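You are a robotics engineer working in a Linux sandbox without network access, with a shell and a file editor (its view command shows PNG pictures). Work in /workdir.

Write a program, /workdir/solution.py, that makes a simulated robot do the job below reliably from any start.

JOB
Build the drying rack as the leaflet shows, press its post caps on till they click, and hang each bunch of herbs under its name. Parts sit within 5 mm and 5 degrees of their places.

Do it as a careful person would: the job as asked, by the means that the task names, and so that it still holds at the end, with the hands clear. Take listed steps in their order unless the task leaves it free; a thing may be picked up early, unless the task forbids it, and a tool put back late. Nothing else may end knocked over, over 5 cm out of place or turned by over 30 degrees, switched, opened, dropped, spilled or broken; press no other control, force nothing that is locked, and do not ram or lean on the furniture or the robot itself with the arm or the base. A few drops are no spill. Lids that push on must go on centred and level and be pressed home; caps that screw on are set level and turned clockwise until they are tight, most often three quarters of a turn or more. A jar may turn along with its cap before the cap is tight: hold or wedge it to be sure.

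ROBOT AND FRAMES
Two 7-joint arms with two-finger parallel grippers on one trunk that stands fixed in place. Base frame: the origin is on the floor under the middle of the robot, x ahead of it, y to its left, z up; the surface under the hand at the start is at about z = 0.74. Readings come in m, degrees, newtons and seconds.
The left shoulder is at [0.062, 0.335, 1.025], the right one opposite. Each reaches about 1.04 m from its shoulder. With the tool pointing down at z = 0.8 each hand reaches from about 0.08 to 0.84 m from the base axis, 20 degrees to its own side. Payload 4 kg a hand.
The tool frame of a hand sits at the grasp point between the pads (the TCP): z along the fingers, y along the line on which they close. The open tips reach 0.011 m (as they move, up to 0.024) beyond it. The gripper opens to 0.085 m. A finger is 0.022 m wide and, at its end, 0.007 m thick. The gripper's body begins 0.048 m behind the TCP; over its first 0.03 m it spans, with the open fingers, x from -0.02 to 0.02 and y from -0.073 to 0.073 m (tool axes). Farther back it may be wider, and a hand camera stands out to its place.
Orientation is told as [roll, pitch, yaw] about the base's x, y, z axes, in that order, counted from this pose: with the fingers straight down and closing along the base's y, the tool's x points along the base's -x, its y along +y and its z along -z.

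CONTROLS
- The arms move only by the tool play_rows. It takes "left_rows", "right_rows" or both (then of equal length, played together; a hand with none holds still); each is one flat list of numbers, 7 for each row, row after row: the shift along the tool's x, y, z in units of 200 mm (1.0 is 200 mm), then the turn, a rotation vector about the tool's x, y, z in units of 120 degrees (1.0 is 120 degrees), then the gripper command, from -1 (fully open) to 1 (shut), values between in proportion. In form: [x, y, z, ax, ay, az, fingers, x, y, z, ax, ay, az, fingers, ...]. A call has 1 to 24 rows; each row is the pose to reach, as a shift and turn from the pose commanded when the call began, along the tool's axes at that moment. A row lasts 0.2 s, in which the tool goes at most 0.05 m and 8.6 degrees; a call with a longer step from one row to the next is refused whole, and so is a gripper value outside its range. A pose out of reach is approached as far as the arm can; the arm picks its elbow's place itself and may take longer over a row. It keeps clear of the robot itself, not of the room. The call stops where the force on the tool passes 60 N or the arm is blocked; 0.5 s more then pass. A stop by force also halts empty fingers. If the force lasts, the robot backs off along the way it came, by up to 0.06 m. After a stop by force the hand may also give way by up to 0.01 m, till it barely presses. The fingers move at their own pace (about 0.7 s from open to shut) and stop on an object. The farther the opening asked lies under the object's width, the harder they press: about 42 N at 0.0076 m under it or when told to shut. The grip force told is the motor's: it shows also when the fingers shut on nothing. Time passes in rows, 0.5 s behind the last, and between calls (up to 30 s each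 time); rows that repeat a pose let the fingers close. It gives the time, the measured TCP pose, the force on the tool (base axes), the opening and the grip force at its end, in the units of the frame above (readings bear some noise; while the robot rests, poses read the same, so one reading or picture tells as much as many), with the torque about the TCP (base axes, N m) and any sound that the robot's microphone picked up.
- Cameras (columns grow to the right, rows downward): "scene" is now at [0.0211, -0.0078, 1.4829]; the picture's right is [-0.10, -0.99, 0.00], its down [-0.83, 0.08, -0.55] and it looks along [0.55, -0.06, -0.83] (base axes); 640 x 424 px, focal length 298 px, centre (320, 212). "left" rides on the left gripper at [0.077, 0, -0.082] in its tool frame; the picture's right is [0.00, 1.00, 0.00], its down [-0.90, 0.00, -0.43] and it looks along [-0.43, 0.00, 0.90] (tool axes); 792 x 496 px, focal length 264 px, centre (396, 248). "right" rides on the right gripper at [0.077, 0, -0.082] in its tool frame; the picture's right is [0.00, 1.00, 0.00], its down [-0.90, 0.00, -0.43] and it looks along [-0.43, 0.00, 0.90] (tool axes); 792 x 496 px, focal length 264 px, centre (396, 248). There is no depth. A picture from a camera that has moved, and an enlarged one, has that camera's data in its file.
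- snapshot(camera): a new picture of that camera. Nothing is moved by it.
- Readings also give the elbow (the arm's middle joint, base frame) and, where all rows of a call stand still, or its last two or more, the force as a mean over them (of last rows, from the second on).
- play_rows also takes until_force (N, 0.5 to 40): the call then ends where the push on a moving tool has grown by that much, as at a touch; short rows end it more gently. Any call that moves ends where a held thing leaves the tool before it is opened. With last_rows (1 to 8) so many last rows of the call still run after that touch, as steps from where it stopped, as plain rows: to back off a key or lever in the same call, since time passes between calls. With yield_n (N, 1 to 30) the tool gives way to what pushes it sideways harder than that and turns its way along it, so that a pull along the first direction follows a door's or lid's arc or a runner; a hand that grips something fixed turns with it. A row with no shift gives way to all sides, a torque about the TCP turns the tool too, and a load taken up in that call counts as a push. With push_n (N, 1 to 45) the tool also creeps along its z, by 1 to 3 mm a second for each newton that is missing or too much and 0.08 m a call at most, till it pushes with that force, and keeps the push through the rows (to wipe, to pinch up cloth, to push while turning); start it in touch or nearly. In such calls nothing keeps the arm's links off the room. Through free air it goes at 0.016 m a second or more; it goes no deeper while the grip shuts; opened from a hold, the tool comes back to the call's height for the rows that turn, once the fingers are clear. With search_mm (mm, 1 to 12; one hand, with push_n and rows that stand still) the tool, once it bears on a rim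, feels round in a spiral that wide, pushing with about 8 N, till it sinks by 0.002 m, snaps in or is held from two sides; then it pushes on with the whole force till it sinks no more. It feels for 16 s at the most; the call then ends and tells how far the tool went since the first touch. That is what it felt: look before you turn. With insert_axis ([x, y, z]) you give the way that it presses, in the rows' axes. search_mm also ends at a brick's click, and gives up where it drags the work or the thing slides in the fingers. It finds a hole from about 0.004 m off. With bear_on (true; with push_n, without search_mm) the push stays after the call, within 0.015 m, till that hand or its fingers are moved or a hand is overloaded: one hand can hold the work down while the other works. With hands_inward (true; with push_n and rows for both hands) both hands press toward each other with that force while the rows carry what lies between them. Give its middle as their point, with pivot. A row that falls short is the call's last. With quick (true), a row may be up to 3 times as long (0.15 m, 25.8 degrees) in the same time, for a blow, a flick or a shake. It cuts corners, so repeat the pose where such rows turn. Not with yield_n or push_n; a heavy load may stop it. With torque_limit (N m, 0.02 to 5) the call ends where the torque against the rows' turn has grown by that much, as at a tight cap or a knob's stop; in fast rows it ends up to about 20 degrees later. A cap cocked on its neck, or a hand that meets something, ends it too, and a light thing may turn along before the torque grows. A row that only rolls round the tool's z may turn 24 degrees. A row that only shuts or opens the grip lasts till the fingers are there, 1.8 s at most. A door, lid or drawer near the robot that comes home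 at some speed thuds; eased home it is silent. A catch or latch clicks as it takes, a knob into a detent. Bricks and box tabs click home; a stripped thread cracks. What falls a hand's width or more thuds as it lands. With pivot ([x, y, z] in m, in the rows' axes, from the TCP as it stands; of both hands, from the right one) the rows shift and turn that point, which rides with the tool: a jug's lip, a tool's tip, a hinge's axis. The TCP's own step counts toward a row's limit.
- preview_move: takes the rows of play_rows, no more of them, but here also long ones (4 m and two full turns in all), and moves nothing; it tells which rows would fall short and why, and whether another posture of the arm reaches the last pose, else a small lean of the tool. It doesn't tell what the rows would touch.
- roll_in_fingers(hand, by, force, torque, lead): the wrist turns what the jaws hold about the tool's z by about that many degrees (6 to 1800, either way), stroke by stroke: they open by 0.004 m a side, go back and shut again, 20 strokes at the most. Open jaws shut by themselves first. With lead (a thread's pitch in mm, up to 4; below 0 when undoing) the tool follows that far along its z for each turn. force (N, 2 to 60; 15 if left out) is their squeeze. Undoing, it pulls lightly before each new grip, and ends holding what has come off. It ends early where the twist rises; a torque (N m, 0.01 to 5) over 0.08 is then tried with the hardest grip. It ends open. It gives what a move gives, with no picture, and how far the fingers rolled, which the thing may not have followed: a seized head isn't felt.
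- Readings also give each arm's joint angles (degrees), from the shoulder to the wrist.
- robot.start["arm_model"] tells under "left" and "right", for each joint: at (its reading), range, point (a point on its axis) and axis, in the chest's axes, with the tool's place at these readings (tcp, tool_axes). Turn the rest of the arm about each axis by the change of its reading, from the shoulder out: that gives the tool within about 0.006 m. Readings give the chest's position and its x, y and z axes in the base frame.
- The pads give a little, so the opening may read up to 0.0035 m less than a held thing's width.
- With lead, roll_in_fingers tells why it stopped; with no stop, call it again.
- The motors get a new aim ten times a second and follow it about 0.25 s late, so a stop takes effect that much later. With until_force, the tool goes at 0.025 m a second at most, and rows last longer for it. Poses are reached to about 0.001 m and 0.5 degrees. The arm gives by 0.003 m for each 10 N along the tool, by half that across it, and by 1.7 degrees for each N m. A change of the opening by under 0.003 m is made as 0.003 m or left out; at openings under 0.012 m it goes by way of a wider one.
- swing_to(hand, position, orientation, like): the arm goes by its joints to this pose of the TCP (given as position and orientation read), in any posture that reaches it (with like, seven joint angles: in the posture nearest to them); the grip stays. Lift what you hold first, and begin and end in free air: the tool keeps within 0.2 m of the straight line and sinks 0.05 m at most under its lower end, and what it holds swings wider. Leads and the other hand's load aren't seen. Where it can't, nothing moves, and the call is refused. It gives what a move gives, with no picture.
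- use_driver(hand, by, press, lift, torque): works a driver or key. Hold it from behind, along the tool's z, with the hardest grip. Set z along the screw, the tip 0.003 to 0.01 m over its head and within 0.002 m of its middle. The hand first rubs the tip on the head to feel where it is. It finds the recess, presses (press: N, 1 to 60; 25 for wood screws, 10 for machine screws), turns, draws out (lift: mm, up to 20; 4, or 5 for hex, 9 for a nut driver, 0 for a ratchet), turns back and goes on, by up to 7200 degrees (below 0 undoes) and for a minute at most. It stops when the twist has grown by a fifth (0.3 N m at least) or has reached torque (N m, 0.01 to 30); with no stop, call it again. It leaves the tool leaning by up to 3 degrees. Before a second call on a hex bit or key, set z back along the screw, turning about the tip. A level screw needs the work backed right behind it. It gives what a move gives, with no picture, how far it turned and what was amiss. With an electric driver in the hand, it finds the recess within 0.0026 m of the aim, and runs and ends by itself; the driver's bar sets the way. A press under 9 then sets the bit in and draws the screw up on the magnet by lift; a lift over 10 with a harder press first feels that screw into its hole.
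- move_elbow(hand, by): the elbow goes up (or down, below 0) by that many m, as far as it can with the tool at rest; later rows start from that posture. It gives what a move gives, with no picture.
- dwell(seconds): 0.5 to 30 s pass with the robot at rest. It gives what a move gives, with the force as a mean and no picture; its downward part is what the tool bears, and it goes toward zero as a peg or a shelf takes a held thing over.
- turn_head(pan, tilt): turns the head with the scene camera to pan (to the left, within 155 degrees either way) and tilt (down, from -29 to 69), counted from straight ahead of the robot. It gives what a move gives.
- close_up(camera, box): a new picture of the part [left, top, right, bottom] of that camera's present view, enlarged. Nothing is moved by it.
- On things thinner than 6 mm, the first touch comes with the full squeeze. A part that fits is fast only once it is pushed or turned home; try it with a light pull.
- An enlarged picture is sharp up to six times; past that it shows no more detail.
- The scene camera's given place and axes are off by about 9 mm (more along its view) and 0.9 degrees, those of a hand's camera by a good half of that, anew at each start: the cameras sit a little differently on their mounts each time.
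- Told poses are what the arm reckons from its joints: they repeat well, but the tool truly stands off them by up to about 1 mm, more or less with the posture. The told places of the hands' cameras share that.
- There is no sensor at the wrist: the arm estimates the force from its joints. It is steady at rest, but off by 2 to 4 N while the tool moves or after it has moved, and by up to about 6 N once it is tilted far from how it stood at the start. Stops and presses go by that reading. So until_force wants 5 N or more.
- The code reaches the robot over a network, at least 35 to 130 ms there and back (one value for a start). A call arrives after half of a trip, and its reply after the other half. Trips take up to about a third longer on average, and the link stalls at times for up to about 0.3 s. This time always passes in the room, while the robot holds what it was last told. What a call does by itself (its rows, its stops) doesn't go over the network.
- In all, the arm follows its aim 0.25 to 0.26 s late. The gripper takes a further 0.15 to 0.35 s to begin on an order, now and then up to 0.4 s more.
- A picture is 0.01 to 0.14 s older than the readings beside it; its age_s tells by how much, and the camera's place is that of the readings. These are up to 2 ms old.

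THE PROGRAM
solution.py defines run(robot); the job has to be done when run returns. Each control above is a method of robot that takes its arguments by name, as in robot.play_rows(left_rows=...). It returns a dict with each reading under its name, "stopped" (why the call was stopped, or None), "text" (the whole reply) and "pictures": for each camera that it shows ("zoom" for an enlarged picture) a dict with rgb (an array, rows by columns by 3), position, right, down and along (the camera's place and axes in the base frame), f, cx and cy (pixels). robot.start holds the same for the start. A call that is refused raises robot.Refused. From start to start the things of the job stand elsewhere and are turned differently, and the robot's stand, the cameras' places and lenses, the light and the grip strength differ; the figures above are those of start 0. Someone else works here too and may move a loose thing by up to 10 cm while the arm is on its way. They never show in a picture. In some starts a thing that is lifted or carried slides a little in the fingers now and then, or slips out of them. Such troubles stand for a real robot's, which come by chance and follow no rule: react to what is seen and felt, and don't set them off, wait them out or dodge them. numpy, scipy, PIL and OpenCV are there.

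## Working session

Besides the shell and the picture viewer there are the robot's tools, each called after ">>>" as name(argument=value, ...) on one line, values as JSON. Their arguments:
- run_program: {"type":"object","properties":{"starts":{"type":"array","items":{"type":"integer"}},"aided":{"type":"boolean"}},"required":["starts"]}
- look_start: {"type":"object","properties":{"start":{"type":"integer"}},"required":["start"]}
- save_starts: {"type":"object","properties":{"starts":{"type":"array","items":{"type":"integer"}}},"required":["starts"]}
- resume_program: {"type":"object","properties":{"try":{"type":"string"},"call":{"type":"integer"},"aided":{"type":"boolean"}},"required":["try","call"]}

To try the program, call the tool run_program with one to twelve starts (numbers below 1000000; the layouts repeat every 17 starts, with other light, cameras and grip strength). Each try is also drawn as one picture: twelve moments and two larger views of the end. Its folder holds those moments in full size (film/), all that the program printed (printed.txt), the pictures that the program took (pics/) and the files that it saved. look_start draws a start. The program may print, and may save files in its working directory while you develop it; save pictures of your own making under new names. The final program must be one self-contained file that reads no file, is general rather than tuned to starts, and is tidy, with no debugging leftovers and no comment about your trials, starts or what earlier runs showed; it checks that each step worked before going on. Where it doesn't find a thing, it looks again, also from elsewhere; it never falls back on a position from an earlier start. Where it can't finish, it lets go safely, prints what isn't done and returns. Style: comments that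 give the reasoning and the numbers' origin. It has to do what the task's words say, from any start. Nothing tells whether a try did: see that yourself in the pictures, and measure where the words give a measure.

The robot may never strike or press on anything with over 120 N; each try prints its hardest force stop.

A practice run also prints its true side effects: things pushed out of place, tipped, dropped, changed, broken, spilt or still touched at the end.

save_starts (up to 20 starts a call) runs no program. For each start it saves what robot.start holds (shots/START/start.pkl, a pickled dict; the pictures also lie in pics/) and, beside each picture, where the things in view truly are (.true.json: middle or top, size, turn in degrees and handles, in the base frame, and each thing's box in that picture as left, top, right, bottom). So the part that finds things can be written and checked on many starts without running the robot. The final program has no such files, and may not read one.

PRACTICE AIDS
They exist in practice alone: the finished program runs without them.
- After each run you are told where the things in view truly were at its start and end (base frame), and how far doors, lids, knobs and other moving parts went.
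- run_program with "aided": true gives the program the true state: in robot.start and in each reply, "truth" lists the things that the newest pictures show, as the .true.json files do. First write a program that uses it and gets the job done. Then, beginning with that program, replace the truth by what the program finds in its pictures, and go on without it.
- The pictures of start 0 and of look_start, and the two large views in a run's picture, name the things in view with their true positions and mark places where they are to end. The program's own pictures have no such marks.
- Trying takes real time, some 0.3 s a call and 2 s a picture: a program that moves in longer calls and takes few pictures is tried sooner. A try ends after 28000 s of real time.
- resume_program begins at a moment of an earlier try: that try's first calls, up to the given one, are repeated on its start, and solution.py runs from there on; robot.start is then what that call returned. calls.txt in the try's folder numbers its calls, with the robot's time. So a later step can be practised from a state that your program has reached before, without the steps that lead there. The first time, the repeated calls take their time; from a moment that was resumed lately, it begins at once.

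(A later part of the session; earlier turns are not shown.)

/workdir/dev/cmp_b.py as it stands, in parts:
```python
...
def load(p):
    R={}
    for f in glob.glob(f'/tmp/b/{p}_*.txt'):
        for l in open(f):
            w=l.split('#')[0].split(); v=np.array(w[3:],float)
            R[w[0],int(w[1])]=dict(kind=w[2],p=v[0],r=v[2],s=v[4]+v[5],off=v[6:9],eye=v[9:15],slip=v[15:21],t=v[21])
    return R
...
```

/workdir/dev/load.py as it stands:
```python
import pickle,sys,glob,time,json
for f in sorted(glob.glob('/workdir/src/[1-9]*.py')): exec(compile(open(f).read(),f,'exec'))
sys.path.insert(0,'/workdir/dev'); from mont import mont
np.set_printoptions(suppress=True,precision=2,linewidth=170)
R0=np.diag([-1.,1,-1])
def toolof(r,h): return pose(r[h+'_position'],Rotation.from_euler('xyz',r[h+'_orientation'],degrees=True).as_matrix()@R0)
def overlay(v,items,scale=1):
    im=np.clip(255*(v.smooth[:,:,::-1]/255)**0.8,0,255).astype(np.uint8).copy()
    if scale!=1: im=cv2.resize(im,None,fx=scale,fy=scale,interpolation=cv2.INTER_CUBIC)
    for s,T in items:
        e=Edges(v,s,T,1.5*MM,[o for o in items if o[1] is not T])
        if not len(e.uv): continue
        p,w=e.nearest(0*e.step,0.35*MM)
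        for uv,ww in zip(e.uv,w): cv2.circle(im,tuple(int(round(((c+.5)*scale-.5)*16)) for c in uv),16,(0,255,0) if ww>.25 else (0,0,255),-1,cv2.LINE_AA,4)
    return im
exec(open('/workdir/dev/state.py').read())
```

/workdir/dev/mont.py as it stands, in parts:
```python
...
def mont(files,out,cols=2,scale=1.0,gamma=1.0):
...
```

```bash
cd /workdir && python3 dev/pic.py pics/m.png 0.6 3 047_start195:389,391,393,405,407,411 ; cat src/78_fitting.py
```

```text
# ---------------------------------------------------------------- putting a part into its seat

Match = namedtuple("Match", "part rack eye score")  # guesses that were fitted together
# The pads fix a part's place across them; along them it may have turned and slid.
SLIPS = ([turn(Y, angle) for angle in (0, 5, -5, 10, -10, 15, -15, 20, -20)]
         + [pose(6 * MM * way) for way in (-X, -Z, X, Z)])


class Fitting:
    """A held part on its way into its seat, turned one of the ways that it fits.

    The rack slides on the table at about 4 N, less than the arm can feel, and a part may turn in
    the fingers. So every step is judged from pictures that show the part and the rack together,
    in which the cameras' errors cancel. watcher is the other hand's camera, looking on from the side."""

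    def __init__(self, rack, hand, seat, turned):
        self.rack, self.hand, self.seat, self.turned, self.part = rack, hand, seat, turned, hand.load
        self.tips = apply(inv(seat.before(seat.depth) @ turned), seat.joints)  # where the part meets the rack
        self.watcher, self.drift = None, None  # drift corrects the watcher's place in its present posture
        self.first_grip, self.random = hand.grip, np.random.default_rng(0)

    @property
    def way(self):
        return self.rack.T[:3, :3] @ self.seat.way

    def tool(self, short):
        """The hand's pose with the part that far short of home."""
        return self.rack.T @ self.seat.before(short) @ self.turned @ inv(self.hand.grip)

    def course(self):
        return [self.rack.T @ T @ self.turned @ inv(self.hand.grip) for T in self.seat.course()]

    def offsets(self, short=0.0):
        """From each tip to where it belongs with the part that far short of home."""
        return apply(self.tool(short) @ self.hand.grip, self.tips) - apply(self.hand.tool @ self.hand.grip, self.tips)

    @property
    def short(self):
        return np.max(self.offsets() @ self.way)

    def clear(self):
        """Whether the hand stays off the rack and the other parts with the grip as it is."""
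        balls = placed(hand_balls(self.hand.width + 6 * MM), straight(self.course(), 0.01))
        return self.rack.bench.obstacles().gap(balls).min() > 0

    def ease(self):
        """What it costs the arm to go this way in; infinite if it can't."""
        return self.hand.ease(self.course(), self.rack.bench.obstacles()) if self.clear() else np.inf

    # ---- measuring

    def views(self, T):
        """Both cameras' views of the joints and of the part at T."""
        pads = apply(T @ inv(self.hand.grip), 0.015 * Z)
        centres = np.vstack([apply(self.rack.T, self.seat.joints), apply(T, self.tips), pads])
        points = (centres[:, None] + 0.04 * np.vstack([np.eye(3), -np.eye(3)])).reshape(-1, 3)
        return [camera.look(points) for camera in (self.hand.camera, self.watcher) if camera]

    def joint(self, T, mm):
        """The guess for the rack. Its parts have play, so only those at the joint count."""
        return self.rack.guess(T, mm, self.seat.hosts, self.seat.joints)

    def eye(self, drift, mm=0.3):
        """The guess for the watcher's drift: within that many mm of this, or of none."""
        return Guess(None, np.eye(4) if drift is None else drift, spread(mm, 0.15 * mm), np.eye(4))

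    def measure(self, mm, pushed=0.0):
        """Finds the grip and the rack anew. The rack's place is known to some mm, unless it has
        been pushed along. Edges have false rests, so the fit starts over from whatever may have
        happened, and a new result counts if it is clearly better."""
        hand, others = self.hand, self.rack.shapes_besides(self.seat.hosts)
        joints = self.seat.joints  # dev
        views = self.views(hand.tool @ hand.grip)
        was, pads = hand.tool @ hand.grip, hand.tool @ shift(z=0.015)
        drifting, shifts = (1.0, 20) if self.drift is None else (0.3, 10)
        roll = 4.0 if self.part.kind is BUNCH else 0.7  # its round neck rolls between the pads

        def fitted(held, rack, eye, slid=0.8, turned=1.0):
            part = Guess(self.part.kind.shape, held, spread((slid, 0.6, slid), (roll, turned, 0.7)), pads)
            fit([part, rack], [copy.copy(view) for view in views], others, {self.watcher: eye})
            return Match(part, rack, eye, part.score + rack.score - np.sum((eye.T[:3, 3] / (3 * MM)) ** 2))

        def better(new, old):
            return new.score > old.score + 1 + 0.1 * abs(old.score)

        best = fitted(was, self.joint(self.rack.T, mm), self.eye(self.drift, drifting))
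        for moved in np.arange(0, pushed + 4 * MM, 5 * MM):
            other = fitted(was, self.joint(pose(moved * self.way) @ self.rack.T, 4.0), self.eye(self.drift, drifting))
            best = other if better(other.rack, best.rack) else best
        for _ in range(3):
            for slip in SLIPS:
                slipped = pads @ slip @ inv(pads) @ was
                other = fitted(slipped, self.joint(best.rack.T, mm), self.eye(best.eye.T), 2.0, 2.5)
                best = other if better(other.part, best.part) and other.score > best.score else best
            if not self.watcher or self.short < self.seat.depth + 2 * MM:
                break
            # The two arms may disagree by some mm. One camera then matches only the part and the
            # other only the rack, till the rack and the watcher are shifted together.
            unshifted = best
            for move in self.random.normal(scale=2.5 * MM, size=(shifts, 3)):
                drift = pose(move @ views[1].T[:3, :3]) @ best.eye.T
                other = fitted(best.part.T, self.joint(pose(move) @ best.rack.T, 1.5), self.eye(drift, 1.0))
                best = other if other.score > best.score + 3 else best
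            if best.score < unshifted.score + 8:
                break
            note("shifted", unshifted.score, best.score)  # dev
        best = fitted(best.part.T, self.joint(best.rack.T, 1.0), self.eye(best.eye.T))
        if pushed > 0 and best.rack.share < 0.45:  # a push may tip the posts by the 2 degrees of play in their sockets
            tipped = self.joint(self.rack.T, 2.0)
            tipped.T, tipped.sigma[3:5] = tipped.T @ turn(X, -2), np.radians(0.7)
            best = max(best, fitted(best.part.T, tipped, self.eye(best.eye.T)), key=lambda match: match.score)
        part, rack, eye, _ = best
        note("measure", len(views), part.share, rack.share, rack.shown, untwist(inv(pads) @ part.T @ inv(was) @ pads) / spread(1, 1),  # dev
             untwist(inv(self.rack.T @ pose(joints.mean(0))) @ rack.T @ pose(joints.mean(0))) / spread(1, 1), untwist(eye.T)[:3] / MM)  # dev
        show(views, [part, rack], others, self.watcher, eye)  # dev
        if part.share < 0.42:
            raise Trouble(f"the {self.part.kind.name} can't be made out in the fingers")
        hand.grip, self.drift = inv(hand.tool) @ part.T, eye.T
        if rack.share > 0.35:
            self.rack.stands_at(rack.T)
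        elif rack.shown > 15 or self.short < self.seat.depth + 0.025:  # further off, the joint may be out of view
            raise Astray("the rack is not where it stood")

    # ---- moving

    def hone(self, short):
        self.hand.hone(self.tool(short), apply(self.hand.grip, self.tips))

    def aim(self):
        """Brings the part to 4 mm before the joint, in line with it."""
        depth = self.seat.depth
        self.measure(2.0)
        for gap in (0.012, 0.004, 0.004):
            if not self.clear() or apart(self.first_grip, self.hand.grip)[1] > 25:
                raise Trouble(f"the {self.part.kind.name} sits too askew in the fingers")
            self.hone(depth + gap)
            self.measure(0.7)
            note("aim", gap / MM, self.offsets(depth + gap).ravel() / MM)  # dev
            if np.linalg.norm(self.offsets(depth + gap), axis=1).max() < 1 * MM:
                break
        self.hone(depth + 0.004)

    def push(self, short):
        """Pushes on till the part is that far short of home. A stop after some progress may be
        mere friction. The long way down the posts goes faster."""
        for _ in range(5):
            before = self.short
            far = before - short > 0.06
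            move = self.offsets(short + 0.01 * far).mean(0) @ self.way * self.way
            stopped = self.hand.feel(move, 7, 5 * MM if far else 1.5 * MM)
            if (not stopped and not far) or before - self.short < 2.5 * MM:
                break
        note("pushed", short / MM, self.short / MM, self.hand.read("wrist_force"))  # dev

    def reach(self, short, slack):
        """Pushes and looks till the part is within slack of that far from home, and tells whether
        it got there. Pushing 2 mm further takes up the play of the posts, where there is a stop to meet."""
        for _ in range(3):
            before = self.short
            self.push(short - 2 * MM * (not self.seat.drop))
            self.measure(0.7, pushed=(before - self.short) * (self.way[2] > -0.5))
            note("reach", short / MM, self.short / MM, self.offsets().ravel() / MM)  # dev
            if self.short < short + slack:
                return True
            if self.short > min(before - 1 * MM, self.seat.depth - 2 * MM):
                break
        return False

    def insert(self):
        """Tries once to get the part home, and tells whether it is. The first push is short, so
        that a miss shifts the rack by less than a centimetre."""
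        self.aim()
        entered = self.reach(self.seat.depth - self.seat.entry, 3 * MM)
        if not entered and self.part.kind is POST:  # its foot has 0.4 mm of room, finer than one camera can tell
            self.hand.grope(self.way)
            self.measure(1.5)
            note("groped", self.short / MM, self.offsets().ravel() / MM)  # dev
            entered = self.short < self.seat.depth - 5 * MM
        return entered and (self.short < self.seat.slack or self.reach(0, self.seat.slack))

    def withdraw(self, move):
        """Draws the part straight back by as much as this move goes back."""
        self.hand.go(pose(min(0, move @ self.way) * self.way) @ self.hand.tool, 0.006)

    def complete(self):
        """Gets the part home and lets it go. After a miss it is drawn back to 15 mm before the joint.
        A hand that gives up goes back as far as it came, since its measures can't be trusted then."""
        hand, start = self.hand, self.hand.tool
        try:
            for _ in range(4):
                if self.insert():
                    break
                self.withdraw(self.offsets(self.seat.depth + 0.015).mean(0))
            else:
                raise Trouble(f"{self.seat.name} won't go home")
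        except Trouble:
            if not hand.emptied:
                self.withdraw((start - hand.tool)[:3, 3])
            raise
        if self.part.kind is BUNCH:
            hand.go(shift(z=-self.seat.drop) @ hand.tool, 0.004)
        hand.let_go()

    def holds(self):
        """Whether the part has stayed in its seat without the hand."""
        views = self.views(self.rack.T @ self.seat.T @ self.turned)
        return self.rack.holds(self.part, self.seat, views, {self.watcher: self.eye(self.drift)})

Traceback (most recent call last):
  File "/workdir/dev/pic.py", line 5, in <module>
    d,c=a.split(':'); P=pictures_of('/workdir/runs/'+d)
                        ~~~~~~~~~~~^^^^^^^^^^^^^^^^^^^^
  File "<string>", line 38, in pictures_of
FileNotFoundError: [Errno 2] No such file or directory: '/workdir/runs/047_start195/log.pkl'
```

View /workdir/pics/m.png

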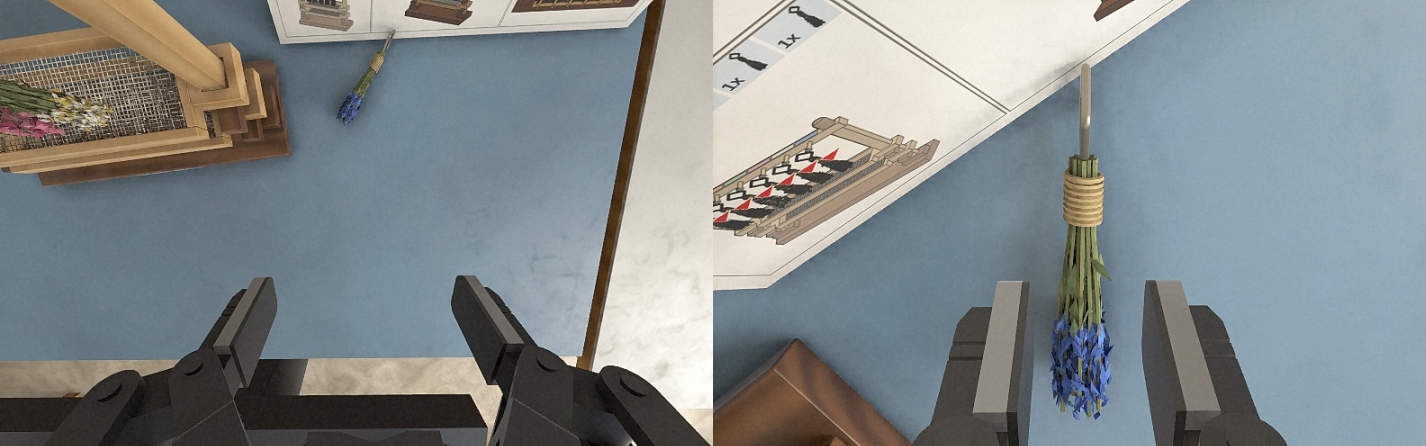

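```bash
cd /workdir && cat runs/047_start195/pics/440_right.json; echo; sed -n 30,60p dev/replay.py; cat dev/mont.py
```

```text
{"position": [0.5383, 0.0333, 1.1345], "right": [0.9444, 0.0562, 0.3239], "down": [0.0018, -0.9861, 0.166], "along": [0.3288, -0.1562, -0.9314], "f": 263.5, "cx": 396.0, "cy": 248.0, "age_s": 0.082}
            cam=body.scene if kw['camera']=='scene' else body.hands[kw['camera']=='right'].camera
            rep=body.call(n); p=list(rep['pictures'].values())[0]
            if cam.hand: cam.hand.tool=camera_pose(p)@inv(cam.told)
            v=View(cam,p,np.eye(4),cam.blocked()); v.tool=cam.hand.tool if cam.hand else None; v.width=cam.hand.width if cam.hand else None; v.call=R.i; out.append(v)
        else: body.call(n)
    return body,out
def pictures_of(d):
    """call number -> picture (with rgb), also for resumed runs"""
    start,L=pickle.load(open(d+'/log.pkl','rb'))
    files=sorted(glob.glob(d+'/pics/*.png'),key=lambda f:(int(f.split('/')[-1].split('_')[0]),f)); n=sum(len(r.get('pictures',{})) for _,_,r in L); files=files[len(files)-n:]
    base=int(open(d+'/printed.txt').read().split("'base': ")[1].split(',')[0].split('}')[0]) if "'base'" in open(d+'/printed.txt').read() else 0
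    pics={}; i=0
    for k,(n,kw,r) in enumerate(L):
        for p in r.get('pictures',{}).values():
            p['file']=files[i]; p['camera']=kw.get('camera'); pics[k+base+1]=p; i+=1
    return pics
def view_of(b,p):
    p['rgb']=cv2.imread(p['file'])[:,:,::-1]
    cam=b.body.scene if p['camera']=='scene' else b.hands[p['camera']=='right'].camera
    v=View(cam,p,cam.mount); v.tool=camera_pose(p)@inv(cam.told); return v
import sys, cv2, numpy as np
def mont(files,out,cols=2,scale=1.0,gamma=1.0):
    ims=[cv2.imread(f) if isinstance(f,str) else f for f in files]
    ims=[cv2.resize(i,None,fx=scale,fy=scale,interpolation=cv2.INTER_AREA if scale<1 else cv2.INTER_CUBIC) for i in ims]
    h=max(i.shape[0] for i in ims); w=max(i.shape[1] for i in ims)
    rows=(len(ims)+cols-1)//cols
    M=np.zeros((rows*h,cols*w,3),np.uint8)
    for k,i in enumerate(ims):
        M[k//cols*h:k//cols*h+i.shape[0],k%cols*w:k%cols*w+i.shape[1]]=i
    if gamma!=1: M=(255*(M/255.)**gamma).astype(np.uint8)
    cv2.imwrite(out,M)
if __name__=='__main__':
    out,cols,scale,gamma=sys.argv[1:5]
    mont(sys.argv[5:],out,int(cols),float(scale),float(gamma))
```

```bash
cd /workdir && cat src/80_build.py
```

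```text
# ---------------------------------------------------------------- building

class Builder(Handler):
    """Does the leaflet's steps."""

    def __init__(self, robot):
        super().__init__(robot)
        self.rack = Rack(self.bench)
        self.sited = False
        self.roomy = None  # the rack's pose at which every loose part was last known to stay in reach

    def set_aside(self, part, site=None, keep_off=False):
        seats = self.rack.seats_for(part)
        self.lay_aside(part, self.rack.ways_in(seats[0], site), self.rack.seats.index(seats[-1]), keep_off)

    def free_both(self):
        for hand in self.hands:
            if hand.load:
                self.set_aside(hand.load)

    # ---- the base

    def place_base(self):
        """Slides the base to where both arms can build on it, with its front to the robot. Once
        it has been there, it is left unless it is 7 mm further off than that."""
        shoulders = [hand.chain.shoulder for hand in self.hands]
        for _ in range(12):
            base = self.rack.base
            if not base.checked:
                self.find_lettering(base)
            if unfitness(*base.T[:2, 3], heading(base.T[:, 0]), shoulders, -0.007 * self.sited) == 0:
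                self.sited = True
                return self.rack.stands_at(base.T)
            path = slide_path(self.bench, base, shoulders)
            swept = np.any([self.bench.plan.outline(BASE, T, 2 * MM) for T in straight(path, 0.01, 3)], axis=0)
            held = [hand.load for hand in self.hands if hand.load]
            crossed = [p for p in self.bench.loose() if (self.bench.covered([p], 0) & swept).any()]
            in_way = [p for p in held if p.kind is not RAIL] + crossed or self.hemmed_in(base, path[-1])
            note("path", len(path), path[-1][:2, 3], heading(path[-1][:, 0]), [p.kind.name for p in in_way])  # dev
            if in_way or not self.slide(base, path):
                if not in_way + held:
                    raise NoWay("no hand can slide the base")
                part = min(in_way + held, key=lambda p: p.kind is RAIL)
                self.clear_away(part, path[-1], binary_dilation(swept, iterations=3))
        raise NoWay("the base does not get to its place")

    def clear_away(self, part, site, swept):
        """Takes a part out of the base's way. The long rail seldom has a place to go before the
        posts are off the table, so one hand keeps it till then."""
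        self.rack.reserve(site)
        if part.kind is RAIL and len(self.free_hands()) == 2:
            for hand in self.hands:
                for grasp in self.grasps(part, part.T, [hand])[:1]:
                    return self.take(part, grasp)
        with suppress(NoWay):  # failing that, it will have to be moved once more
            return self.set_aside(part, site, swept)
        self.lay_aside(part, keep_off=swept)

    def slide(self, base, path):
        """Draws the base along as much of the path as one grip allows, since it is too heavy to be
        lifted by one end. Tells whether a free hand could."""
        for share in (1, 0.7, 0.45, 0.25):
            stretch = [shift(z=1 * MM) @ T for T in path[:max(2, round(share * len(path)))]]
            grasps = self.grasps(base, base.T, self.free_hands(), slide=stretch)
            if grasps:
                break
        else:
            return False
        hand, planned = grasps[0].hand, base.T
        self.take(base, grasps[0], [T @ inv(grasps[0].grip) for T in stretch])
        try:
            if apart(planned, base.T)[0] < 5 * MM:
                hand.follow([T @ inv(hand.grip) for T in stretch + [shift(z=-1 * MM) @ stretch[-1]]], 0.008, 2.0)
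        finally:
            hand.let_go()
            self.rack.stands_at(base.T)
        base.tried.clear()
        self.find_rack()
        return True

    def find_rack(self):
        """Looks at the rack from before and above."""
        target = apply(self.rack.T, (0, 0, 0.08 if self.rack.built() else 0))
        out = unit(target * (1, 1, 0))
        for slopes_down in ((1.0, 1.7, 0.6), (3.0, 0.4)):
            camera = self.visit(target, [out - steep * Z for steep in slopes_down], 0.33)
            T = camera and self.rack.find(camera.look())
            if T is not None:
                return self.rack.stands_at(T)
        if not self.rack.built():
            self.bench.lose(self.rack.base)
        raise Trouble("the rack can't be found")

    def make_room(self):
        """Moves the parts that no hand could get at once the rack stands beside them."""
        if self.roomy is not None and stride(self.roomy, self.rack.T, 0.012, 4) < 1:
            return
        roomy = self.rack.T
        for part in self.bench.loose():
            earlier = self.rack.seats.index(self.rack.seats_for(part)[-1])
            if not self.within_reach(part, also=self.bench.reserved[:earlier]):
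                try:
                    self.set_aside(part)
                except NoWay:  # there may be a way once a hand is free or other parts are gone
                    roomy = None
        self.roomy = roomy

    # ---- building a part in

    def watch(self, fitting):
        """Brings the other hand's camera to a side view of the joint, if that hand is free and
        can get there. A held part slips in the plane of the pads, which is best seen face on;
        30 degrees off that, the holes show too."""
        hand, seat = fitting.hand, fitting.seat
        steps = hand.chain.trace(hand.q, straight(fitting.course() + [fitting.tool(0) @ shift(z=-0.07)]))[0][:, 0]
        obstacles = self.bench.obstacles(balls=hand.balls(steps[::2]).reshape(-1, 4))
        joints = apply(self.rack.T, seat.joints - 5 * MM * seat.way)
        holder = placed(hand_balls(hand.width), fitting.tool(seat.depth))[0]
        options = []
        for azimuth, steep in itertools.product(range(0, 360, 15), (0.2, 0.5, 0.9)):
            direction = unit(turn(Z, azimuth)[:3, 0] - steep * Z)
            eye = joints.mean(0) - 0.27 * direction
            covered = behind(holder, joints, eye).any() or any(
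                hidden(shape.boxes, apply(inv(T), joints), apply(inv(T), eye)).any()
                for shape, T in self.bench.shapes())
            if not covered and direction @ fitting.way > 0.1:
                off = np.degrees(np.arccos(abs(direction @ hand.tool[:3, 1])))
                edge_on = max(0, 0.5 - direction @ fitting.way) * (seat.kind is BUNCH)  # its loop has to show open
                options.append((direction, ((off - 30) / 20) ** 2 + (edge_on / 0.2) ** 2))
        if not hand.other.load and options:
            fitting.watcher = self.point_camera(self.viewpoints(hand.other, joints.mean(0), options, 0.27, obstacles))
        note("watch", len(options), fitting.watcher and (inv(self.rack.T) @ fitting.watcher.place())[:3, 2])  # dev

    def build_in(self, fitting):
        hand, seat = fitting.hand, fitting.seat
        self.travel(hand, fitting.course())
        self.watch(fitting)
        T = fitting.watcher and self.rack.find(fitting.watcher.look())
        if T is not None and stride(self.rack.T, T, 0.008, 3) > 1:
            self.rack.stands_at(T)
            raise Trouble("the rack has been moved")
        try:
            fitting.complete()
        except Trouble:
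            if hand.load and not hand.emptied:
                raise
            hand.load = None  # it may have slipped into its seat
        if not fitting.holds() and not self.sits(fitting.part, seat):
            self.bench.lose(fitting.part)
            raise Trouble(f"{seat.name} did not stay in its place")
        fitting.part.seat = seat
        self.rack.stands_at(self.rack.T)

    def sits(self, part, seat):
        """Whether a close look of its own shows a part in a seat. It is tried from both sides of
        the front, and the rack is found anew in between."""
        for side in (-1, 1):
            part.T = self.rack.T @ seat.T
            corners = apply(part.T, seat.kind.corners)
            directions = [self.rack.T[:3, :3] @ (aside * side, 1, -steep)
                          for steep in (0.4, 0.8) for aside in (0.4, 0.15)]
            camera = self.visit(part.middle, directions, 0.25)
            if camera and self.rack.holds(part, seat, [camera.look(np.vstack([corners - 0.05, corners + 0.05]))]):
                return True
            with suppress(Trouble):
                self.find_rack()
        return False

    def press_on(self, cap):
        """Presses down a cap that stands on its post. The shut fingers bear flat on it, with their
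        tips or their side, so that the rack isn't pushed sideways. Push fits take up to 30 N."""
        dome = pose(apply(self.rack.T @ cap.seat.T, CAP_HEIGHT * MM * Z))
        touches = DOWN @ shift(z=-tip_reach(0)), turn(Y, -89) @ shift(0.011, 0, 0.012 - tip_reach(0))
        courses = [[shift(z=up) @ dome @ turn(Z, yaw) @ touch for up in (0.04, -0.005)]
                   for yaw in range(0, 360, 30) for touch in touches]
        hand, course = self.bring_tips(cap, courses, 8 * MM)
        hand.hone(shift(z=0.012) @ course[-1], tolerance=1 * MM)
        cap.clicked = hand.press(-Z, 35)
        hand.go(course[0])
        if not cap.clicked:
            self.find_rack()
            if not self.sits(cap, cap.seat):
                self.bench.lose(cap)
            raise Trouble(f"{cap.seat.name} has not clicked")

    def offer(self, hand, seat):
        """Builds in the part that a hand holds, or else lays it down to be taken anew."""
        part = hand.load
        if hand.other.load:
            with suppress(NoWay):  # its camera is wanted, but it can be done without
                return self.set_aside(hand.other.load)
        fitting = min((Fitting(self.rack, hand, seat, turned) for turned in seat.turns), key=Fitting.ease)
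        part.fittings += 1
        if part.fittings <= 2 and np.isfinite(fitting.ease()):
            return self.build_in(fitting)
        part.balked.append(hand)
        failed = part.fittings > 2
        try:
            self.set_aside(part)
        except NoWay:  # then it goes back where it came from
            failed = True
            self.put_down(hand, part.T, part.T)
        if failed:  # it may have been misread, so it is found anew
            self.bench.lose(part)

    def fetch(self, seat):
        """Takes the handiest part for a seat, or first lays one where it can be taken the right way."""
        parts = [p for p in self.bench.loose() if seat in self.rack.seats_for(p)]
        options = [(grasp, part) for part in parts
                   for grasp in self.grasps(part, part.T, self.free_hands(), self.rack.ways_in(seat), True)[:1]]
        grasp, part = min(options, key=lambda option: option[0].cost, default=(None, None))
        if grasp and len(part.tried) < 3:
            note("fill", seat.name, grasp.hand.name, grasp.cost, part.middle)  # dev
            return self.take(part, grasp)
        if len(self.free_hands()) < 2:
            return self.free_both()
        for part in sorted(parts, key=lambda p: len(p.tried)):
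            with suppress(NoWay):
                return self.set_aside(part)
        raise NoWay(f"no hand can get at {seat.name}")

    def advance(self):
        """Does whatever comes next, going by how things stand."""
        for hand in self.hands:
            if hand.emptied:
                part, hand.load = hand.load, None
                part.T = hand.tool @ hand.grip
                self.bench.lose(part)
        if not self.surveyed:
            self.survey()
        self.recover()
        if self.rack.astray:
            self.find_rack()
        seat = self.rack.undone()[0]
        if not self.rack.built():
            self.place_base()
        elif len(self.rack.built()) < 5:  # it may have been moved; a screen will cover the grips on it
            with suppress(NoWay):
                self.place_base()
        for hand in self.hands:
            if hand.load and seat in self.rack.seats_for(hand.load):
                return self.offer(hand, seat)
        if seat.kind is not POST:
            self.free_both()
        for part in self.rack.built():
            if part.seat is seat:
                return self.press_on(part)
        self.make_room()
        self.fetch(seat)

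    def inspect(self):
        """Looks the finished rack over from the front. A part that this view leaves in doubt gets
        a closer look, and if it isn't there, its seat is open again."""
        target, back = apply(self.rack.T, (0, 0, 0.16)), self.rack.T[:3, 1]
        camera = self.visit(target, [back - steep * Z for steep in (0.4, 0.7, 0.2)], 0.35)
        corners = apply(self.rack.T, list(itertools.product((-0.17, 0.17), (-0.06, 0.06), (0, 0.3))))
        views = [camera.look(corners)] if camera else []
        T = self.rack.find(views[0]) if views else None
        if T is None:
            self.find_rack()
        else:
            self.rack.stands_at(T)
        for part in self.rack.built():
            if not self.rack.holds(part, part.seat, views) and not self.sits(part, part.seat):
                self.bench.lose(part)
                raise Trouble(f"{part.seat.name} has left its place")

    def work(self):
        """Fills the seats one by one. After a mishap the next step starts from what is then seen."""
        steps, mishap = Counter(), "the parts can't be taken the right way round"
        while True:
            checkpoint(self)  # dev
            undone = tuple(self.rack.undone())
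            steps[undone[:1]] += 1
            if steps[undone[:1]] > 16:  # a seat takes two or three steps if all goes well
                raise Trouble(mishap)
            try:
                if not undone:
                    return self.inspect()
                self.advance()
            except Trouble as trouble:
                note("TROUBLE", trouble)  # dev
                mishap = str(trouble)
                self.rack.astray |= isinstance(trouble, Astray)

    def stand_down(self):
        """Lays down whatever the hands hold, and takes them clear of the rack."""
        for hand in self.hands:
            with suppress(Trouble):
                if hand.load:
                    self.lay_aside(hand.load)
            with suppress(Trouble):
                if hand.load:  # no free place is in reach, so it goes down where it is
                    hand.feel((self.bench.level - hand.tool[2, 3]) * Z, 6, 4 * MM)
                    hand.let_go()
        for hand in self.hands + self.hands[:1]:  # the first may have to wait for the second
            with suppress(Trouble):
                self.park(hand)


def run(robot):
    builder = Builder(robot)
    try:
        builder.work()
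        print("The rack is built and the herbs are hung.")
    except Trouble as trouble:
        undone = ", ".join(seat.name for seat in builder.rack.undone()) or "the last check"
        print(f"Gave up: {trouble}. Not done: {undone}.")
    builder.stand_down()
```

```bash
cd /workdir && cat > dev/picc.py <<'E'
"""picc.py out scale cols run call,call : montage for tries without a log"""
import sys,glob,os,json
d='/workdir/runs/'+sys.argv[4]
calls=[l.split() for l in open(d+'/calls.txt')]
pc=[int(c[0]) for c in calls if c[3] in('snapshot','close_up')]
files=sorted(glob.glob(d+'/pics/*.png'),key=lambda f:(int(f.split('/')[-1].split('_')[0]),f))
print(len(pc),len(files))
files=files[len(files)-len(pc):]
P=dict(zip(pc,files))
ks=[int(k) for k in sys.argv[5].split(',')] if ',' in sys.argv[5] else [k for k in pc if int(sys.argv[5].split('-')[0])<=k<=int(sys.argv[5].split('-')[1])]
for k in ks: 
    j=json.load(open(P[k][:-3]+'json')); print(k,P[k].split('/')[-1],j['position'],j['along'])
os.system(f'python3 /workdir/dev/mont.py {sys.argv[1]} {sys.argv[3]} {sys.argv[2]} 0.8 '+' '.join(P[k] for k in ks))
E
python3 dev/picc.py pics/m.png 0.6 3 047_start195 378-413; awk '$2>740 && $2<830' runs/047_start195/calls.txt | cut -c1-120 | tr '\n' ';'
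```

```text
212 215
379 424_left.png [0.588, 0.1424, 1.1563] [-0.0564, -0.5423, -0.8383]
380 425_zoom.png [0.3403, 0.0437, 1.1447] [0.9608, 0.005, -0.2772]
383 428_zoom.png [0.3404, -0.02, 1.0871] [0.9417, 0.2856, -0.178]
385 430_right.png [0.3489, 0.0256, 1.0572] [0.815, 0.0695, -0.5752]
387 433_right.png [0.4729, 0.0349, 1.134] [0.3326, -0.1551, -0.9303]
389 435_zoom.png [0.4193, 0.1502, 1.0873] [0.873, -0.4554, -0.1746]
391 437_right.png [0.413, 0.0255, 1.0588] [0.8167, 0.0641, -0.5734]
393 440_right.png [0.5383, 0.0333, 1.1345] [0.3288, -0.1562, -0.9314]
405 453_left.png [0.6306, 0.056, 1.075] [-0.1767, -0.0195, -0.9841]
407 455_left.png [0.6623, 0.0494, 1.0729] [-0.1657, -0.0174, -0.986]
411 459_left.png [0.6292, 0.0466, 1.0706] [-0.1767, -0.0105, -0.9842]
413 461_left.png [0.6637, 0.0535, 1.0694] [-0.1718, -0.0116, -0.9851]
382 741.0 s play_rows;383 741.1 s close_up;384 743.3 s play_rows;385 743.5 s snapshot;386 777.1 s play_rows;387 777.2 s snapshot;388 810.7 s play_rows;389 810.9 s close_up;390 813.5 s play_rows;391 813.6 s snapshot;
```

View /workdir/pics/m.png

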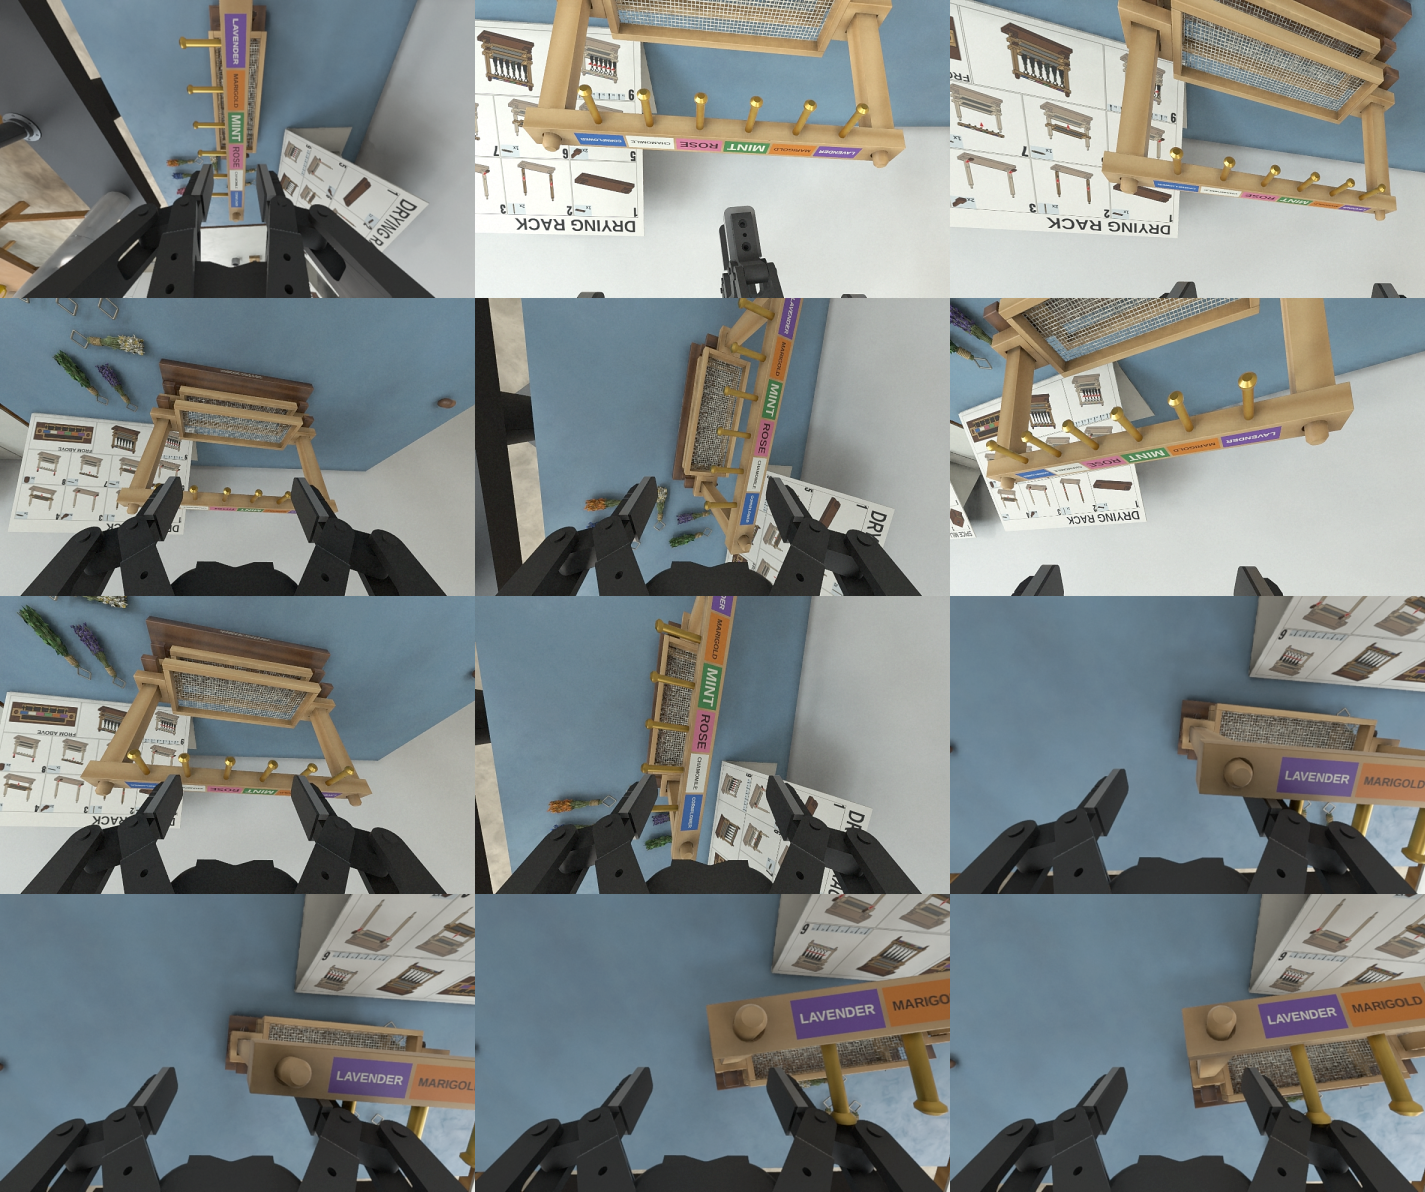

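```bash
cd /workdir && python3 dev/picc.py pics/m.png 0.45 4 047_start200 390-470; cat src/76_rack.py
```

```text
176 179
390 437_zoom.png [0.3942, 0.0323, 1.1398] [0.8796, -0.1757, -0.4419]
392 439_left.png [0.6025, -0.0372, 1.1464] [-0.0402, 0.3095, -0.9501]
393 440_zoom.png [0.3941, 0.0323, 1.1398] [0.8797, -0.1755, -0.4419]
397 444_left.png [0.6023, -0.0368, 1.09] [-0.0407, 0.3094, -0.9501]
398 445_zoom.png [0.3941, 0.0323, 1.1398] [0.8797, -0.1756, -0.442]
401 448_left.png [0.6024, -0.0376, 0.9642] [-0.0377, 0.3076, -0.9508]
402 449_zoom.png [0.3941, 0.0323, 1.1398] [0.8797, -0.1756, -0.4419]
405 452_left.png [0.6005, -0.0286, 1.0324] [-0.0377, 0.3076, -0.9508]
406 453_zoom.png [0.3941, 0.0323, 1.1398] [0.8797, -0.1756, -0.442]
411 459_left.png [0.7678, 0.5617, 0.9426] [-0.1846, 0.0093, -0.9827]
415 463_left.png [0.7892, 0.5606, 0.8659] [-0.1826, 0.0093, -0.9832]
419 467_left.png [0.7333, 0.5552, 1.0728] [-0.1775, -0.0123, -0.9841]
422 470_left.png [0.7672, 0.5562, 0.9421] [-0.1851, 0.0063, -0.9827]
426 474_left.png [0.7876, 0.5551, 0.8655] [-0.1793, 0.0128, -0.9837]
431 479_left.png [0.7646, 0.3504, 1.0719] [-0.1859, -0.0113, -0.9825]
434 483_left.png [0.8296, 0.4723, 0.9441] [-0.1666, 0.059, -0.9842]
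438 487_left.png [0.8502, 0.4668, 0.8658] [-0.1746, 0.0501, -0.9834]
445 494_left.png [0.5958, 0.4798, 0.9326] [0.1301, 0.1265, -0.9834]
448 497_left.png [0.6389, 0.4923, 1.0717] [-0.0106, 0.1869, -0.9823]
451 500_left.png [0.6378, 0.5197, 0.9435] [-0.1343, -0.126, -0.9829]
454 504_left.png [0.624, 0.4962, 1.0728] [-0.1788, -0.0099, -0.9838]
457 507_left.png [0.6381, 0.5195, 0.9424] [-0.1383, -0.1198, -0.9831]
461 511_left.png [0.6532, 0.5329, 0.8667] [-0.1364, -0.1208, -0.9833]
466 516_left.png [0.624, 0.4959, 1.0721] [-0.1795, -0.0135, -0.9836]
469 519_left.png [0.6383, 0.5192, 0.9427] [-0.1369, -0.1212, -0.9831]
class Rack:
    """The base with what has been built on it."""

    def __init__(self, bench):
        self.bench, self.seats = bench, leaflet()
        self.astray = False  # whether it may have moved since it was last seen

    @property
    def base(self):
        return self.bench.of(BASE)[0]

    @property
    def T(self):
        return self.base.T

    def built(self):
        return [p for p in self.bench.parts if p.seat]

    def open_seats(self):
        return [seat for seat in self.seats if seat not in [p.seat for p in self.bench.parts]]

    def undone(self):
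        """The seats that are open, or whose cap has yet to click."""
        done = [p.seat for p in self.built() if p.clicked or p.kind is not CAP]
        return [seat for seat in self.seats if seat not in done]

    def stands_at(self, T):
        self.base.T, self.astray = T, False
        for part in self.built():
            part.T = T @ part.seat.T
        self.reserve(T)

    def reserve(self, T):
        """Marks the room of a finished rack at T, with some to spare: the keys may push it back."""
        spare = np.array([(-8, -8, -8), (8, 20, 8)]) * MM
        self.bench.reserved = [(seat.kind.bulk + spare, T @ seat.T) for seat in self.seats]

    def ways_in(self, seat, site=None):
        """A part's course for each way round that it fits its seat."""
        site = self.T if site is None else site
        return [[site @ T @ turned for T in seat.course()] for turned in seat.turns]

    def seats_for(self, part):
        """The seats that a loose part may still take."""
        if part.kind is not BUNCH:
            return [seat for seat in self.open_seats() if seat.kind is part.kind]
        # Each label has its herb's colour. Pairing all six at once cancels how much paler the labels are.
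        bunches, weights = self.bench.of(BUNCH), np.array([0.7, 1, 2])
        unlike = cdist([bunch.colour for bunch in bunches] * weights, self.bench.labels * weights, "sqeuclidean")
        return [self.seats[-6:][linear_sum_assignment(unlike)[1][bunches.index(part)]]]

    def shapes_besides(self, kinds=(BASE, POST, SCREEN, RAIL), parts=()):
        """All that may hide these kinds of its parts, and these other parts."""
        return self.bench.shapes([p for p in [self.base] + self.built() if p.kind in kinds] + list(parts))

    def guess(self, T, mm, kinds=(BASE, POST, SCREEN, RAIL), about=None):
        """The guess that it stands level within some mm of T, going by the edges of these kinds
        of parts. With points given in about, it turns about them, and since its joints have play,
        only the edges within 70 mm of them count, unless they all belong to one part."""
        parts = [p for p in [self.base] + self.built() if p.kind in kinds]
        pieces = [(p.kind.shape, p.seat.T if p.seat else np.eye(4)) for p in parts]
        T = pose(T[:3, 3]) @ turn(Z, heading(T[:, 0]))
        sigma = spread((mm, mm, 0.8), (0.15, 0.15, mm / 3))
        if about is None:
            return Guess(Shape.joined(pieces), T, sigma, T)
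        near = None if kinds == (RAIL,) else lambda points: cdist(points, about).min(1) < 0.07
        return Guess(Shape.joined(pieces), T, sigma, T @ pose(about.mean(0)), near)

    def holds(self, part, seat, views, cameras=None):
        """Whether these views show a part in a seat, within the job's 5 mm and 5 degrees. A bunch
        is free to swing and twist on its peg. An empty seat matches up to 0.4 of the edges by chance."""
        home, free = self.T @ seat.T, seat.kind is BUNCH
        guess = Guess(seat.kind.shape, home, spread(2, (4, 4, 10) if free else 1.5), home)
        joint = self.guess(self.T, 1.5, seat.hosts, seat.joints)
        fit([guess, joint], [copy.copy(view) for view in views], self.shapes_besides(seat.hosts, [part]), cameras)
        off, angle = apart(joint.T @ seat.T, guess.T)
        note("holds", seat.name, guess.share, guess.shown, joint.share, untwist(inv(joint.T @ seat.T) @ guess.T) / spread(1, 1))  # dev
        show(views, [guess, joint], self.shapes_besides(seat.hosts, [part]))  # dev
        return guess.share > 0.5 and off < 4.5 * MM and angle < (15 if free else 5)

    def find(self, view):
        """Its pose in a view, or None: first near where it was, then up to 0.12 m from there. The bare
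        base matches by up to 0.6 when it has moved along its length, so it has to match better;
        with screens, many edges lie between like tones and about half are found."""
        others, tries = self.shapes_besides() + self.bench.carried(), []
        sure = np.interp(len(self.built()), (0, 2, 5), (0.72, 0.55, 0.46))
        for reach, yaws, enough in ((0, (0,), sure), (0.02, (-5, 0, 5), sure), (0.12, (-16, -8, 0, 8, 16), 0.46)):
            steps = np.arange(-reach, reach + MM, 0.02)
            for x, y, yaw in itertools.product(steps, steps, yaws):
                tries.append(self.guess(shift(x, y) @ self.T @ turn(Z, yaw), 6.0))
                fit(tries[-1:], [view], others)
            best = self.guess(max(tries, key=lambda guess: guess.score).T, 1.5)
            fit([best], [view], others)
            note("rack", reach, best.share, best.shown, untwist(inv(self.T) @ best.T) / spread(1, 1))  # dev
            show([view], [best], others)  # dev
            if best.share > enough and best.shown > 40:
                return best.T
        return None
```

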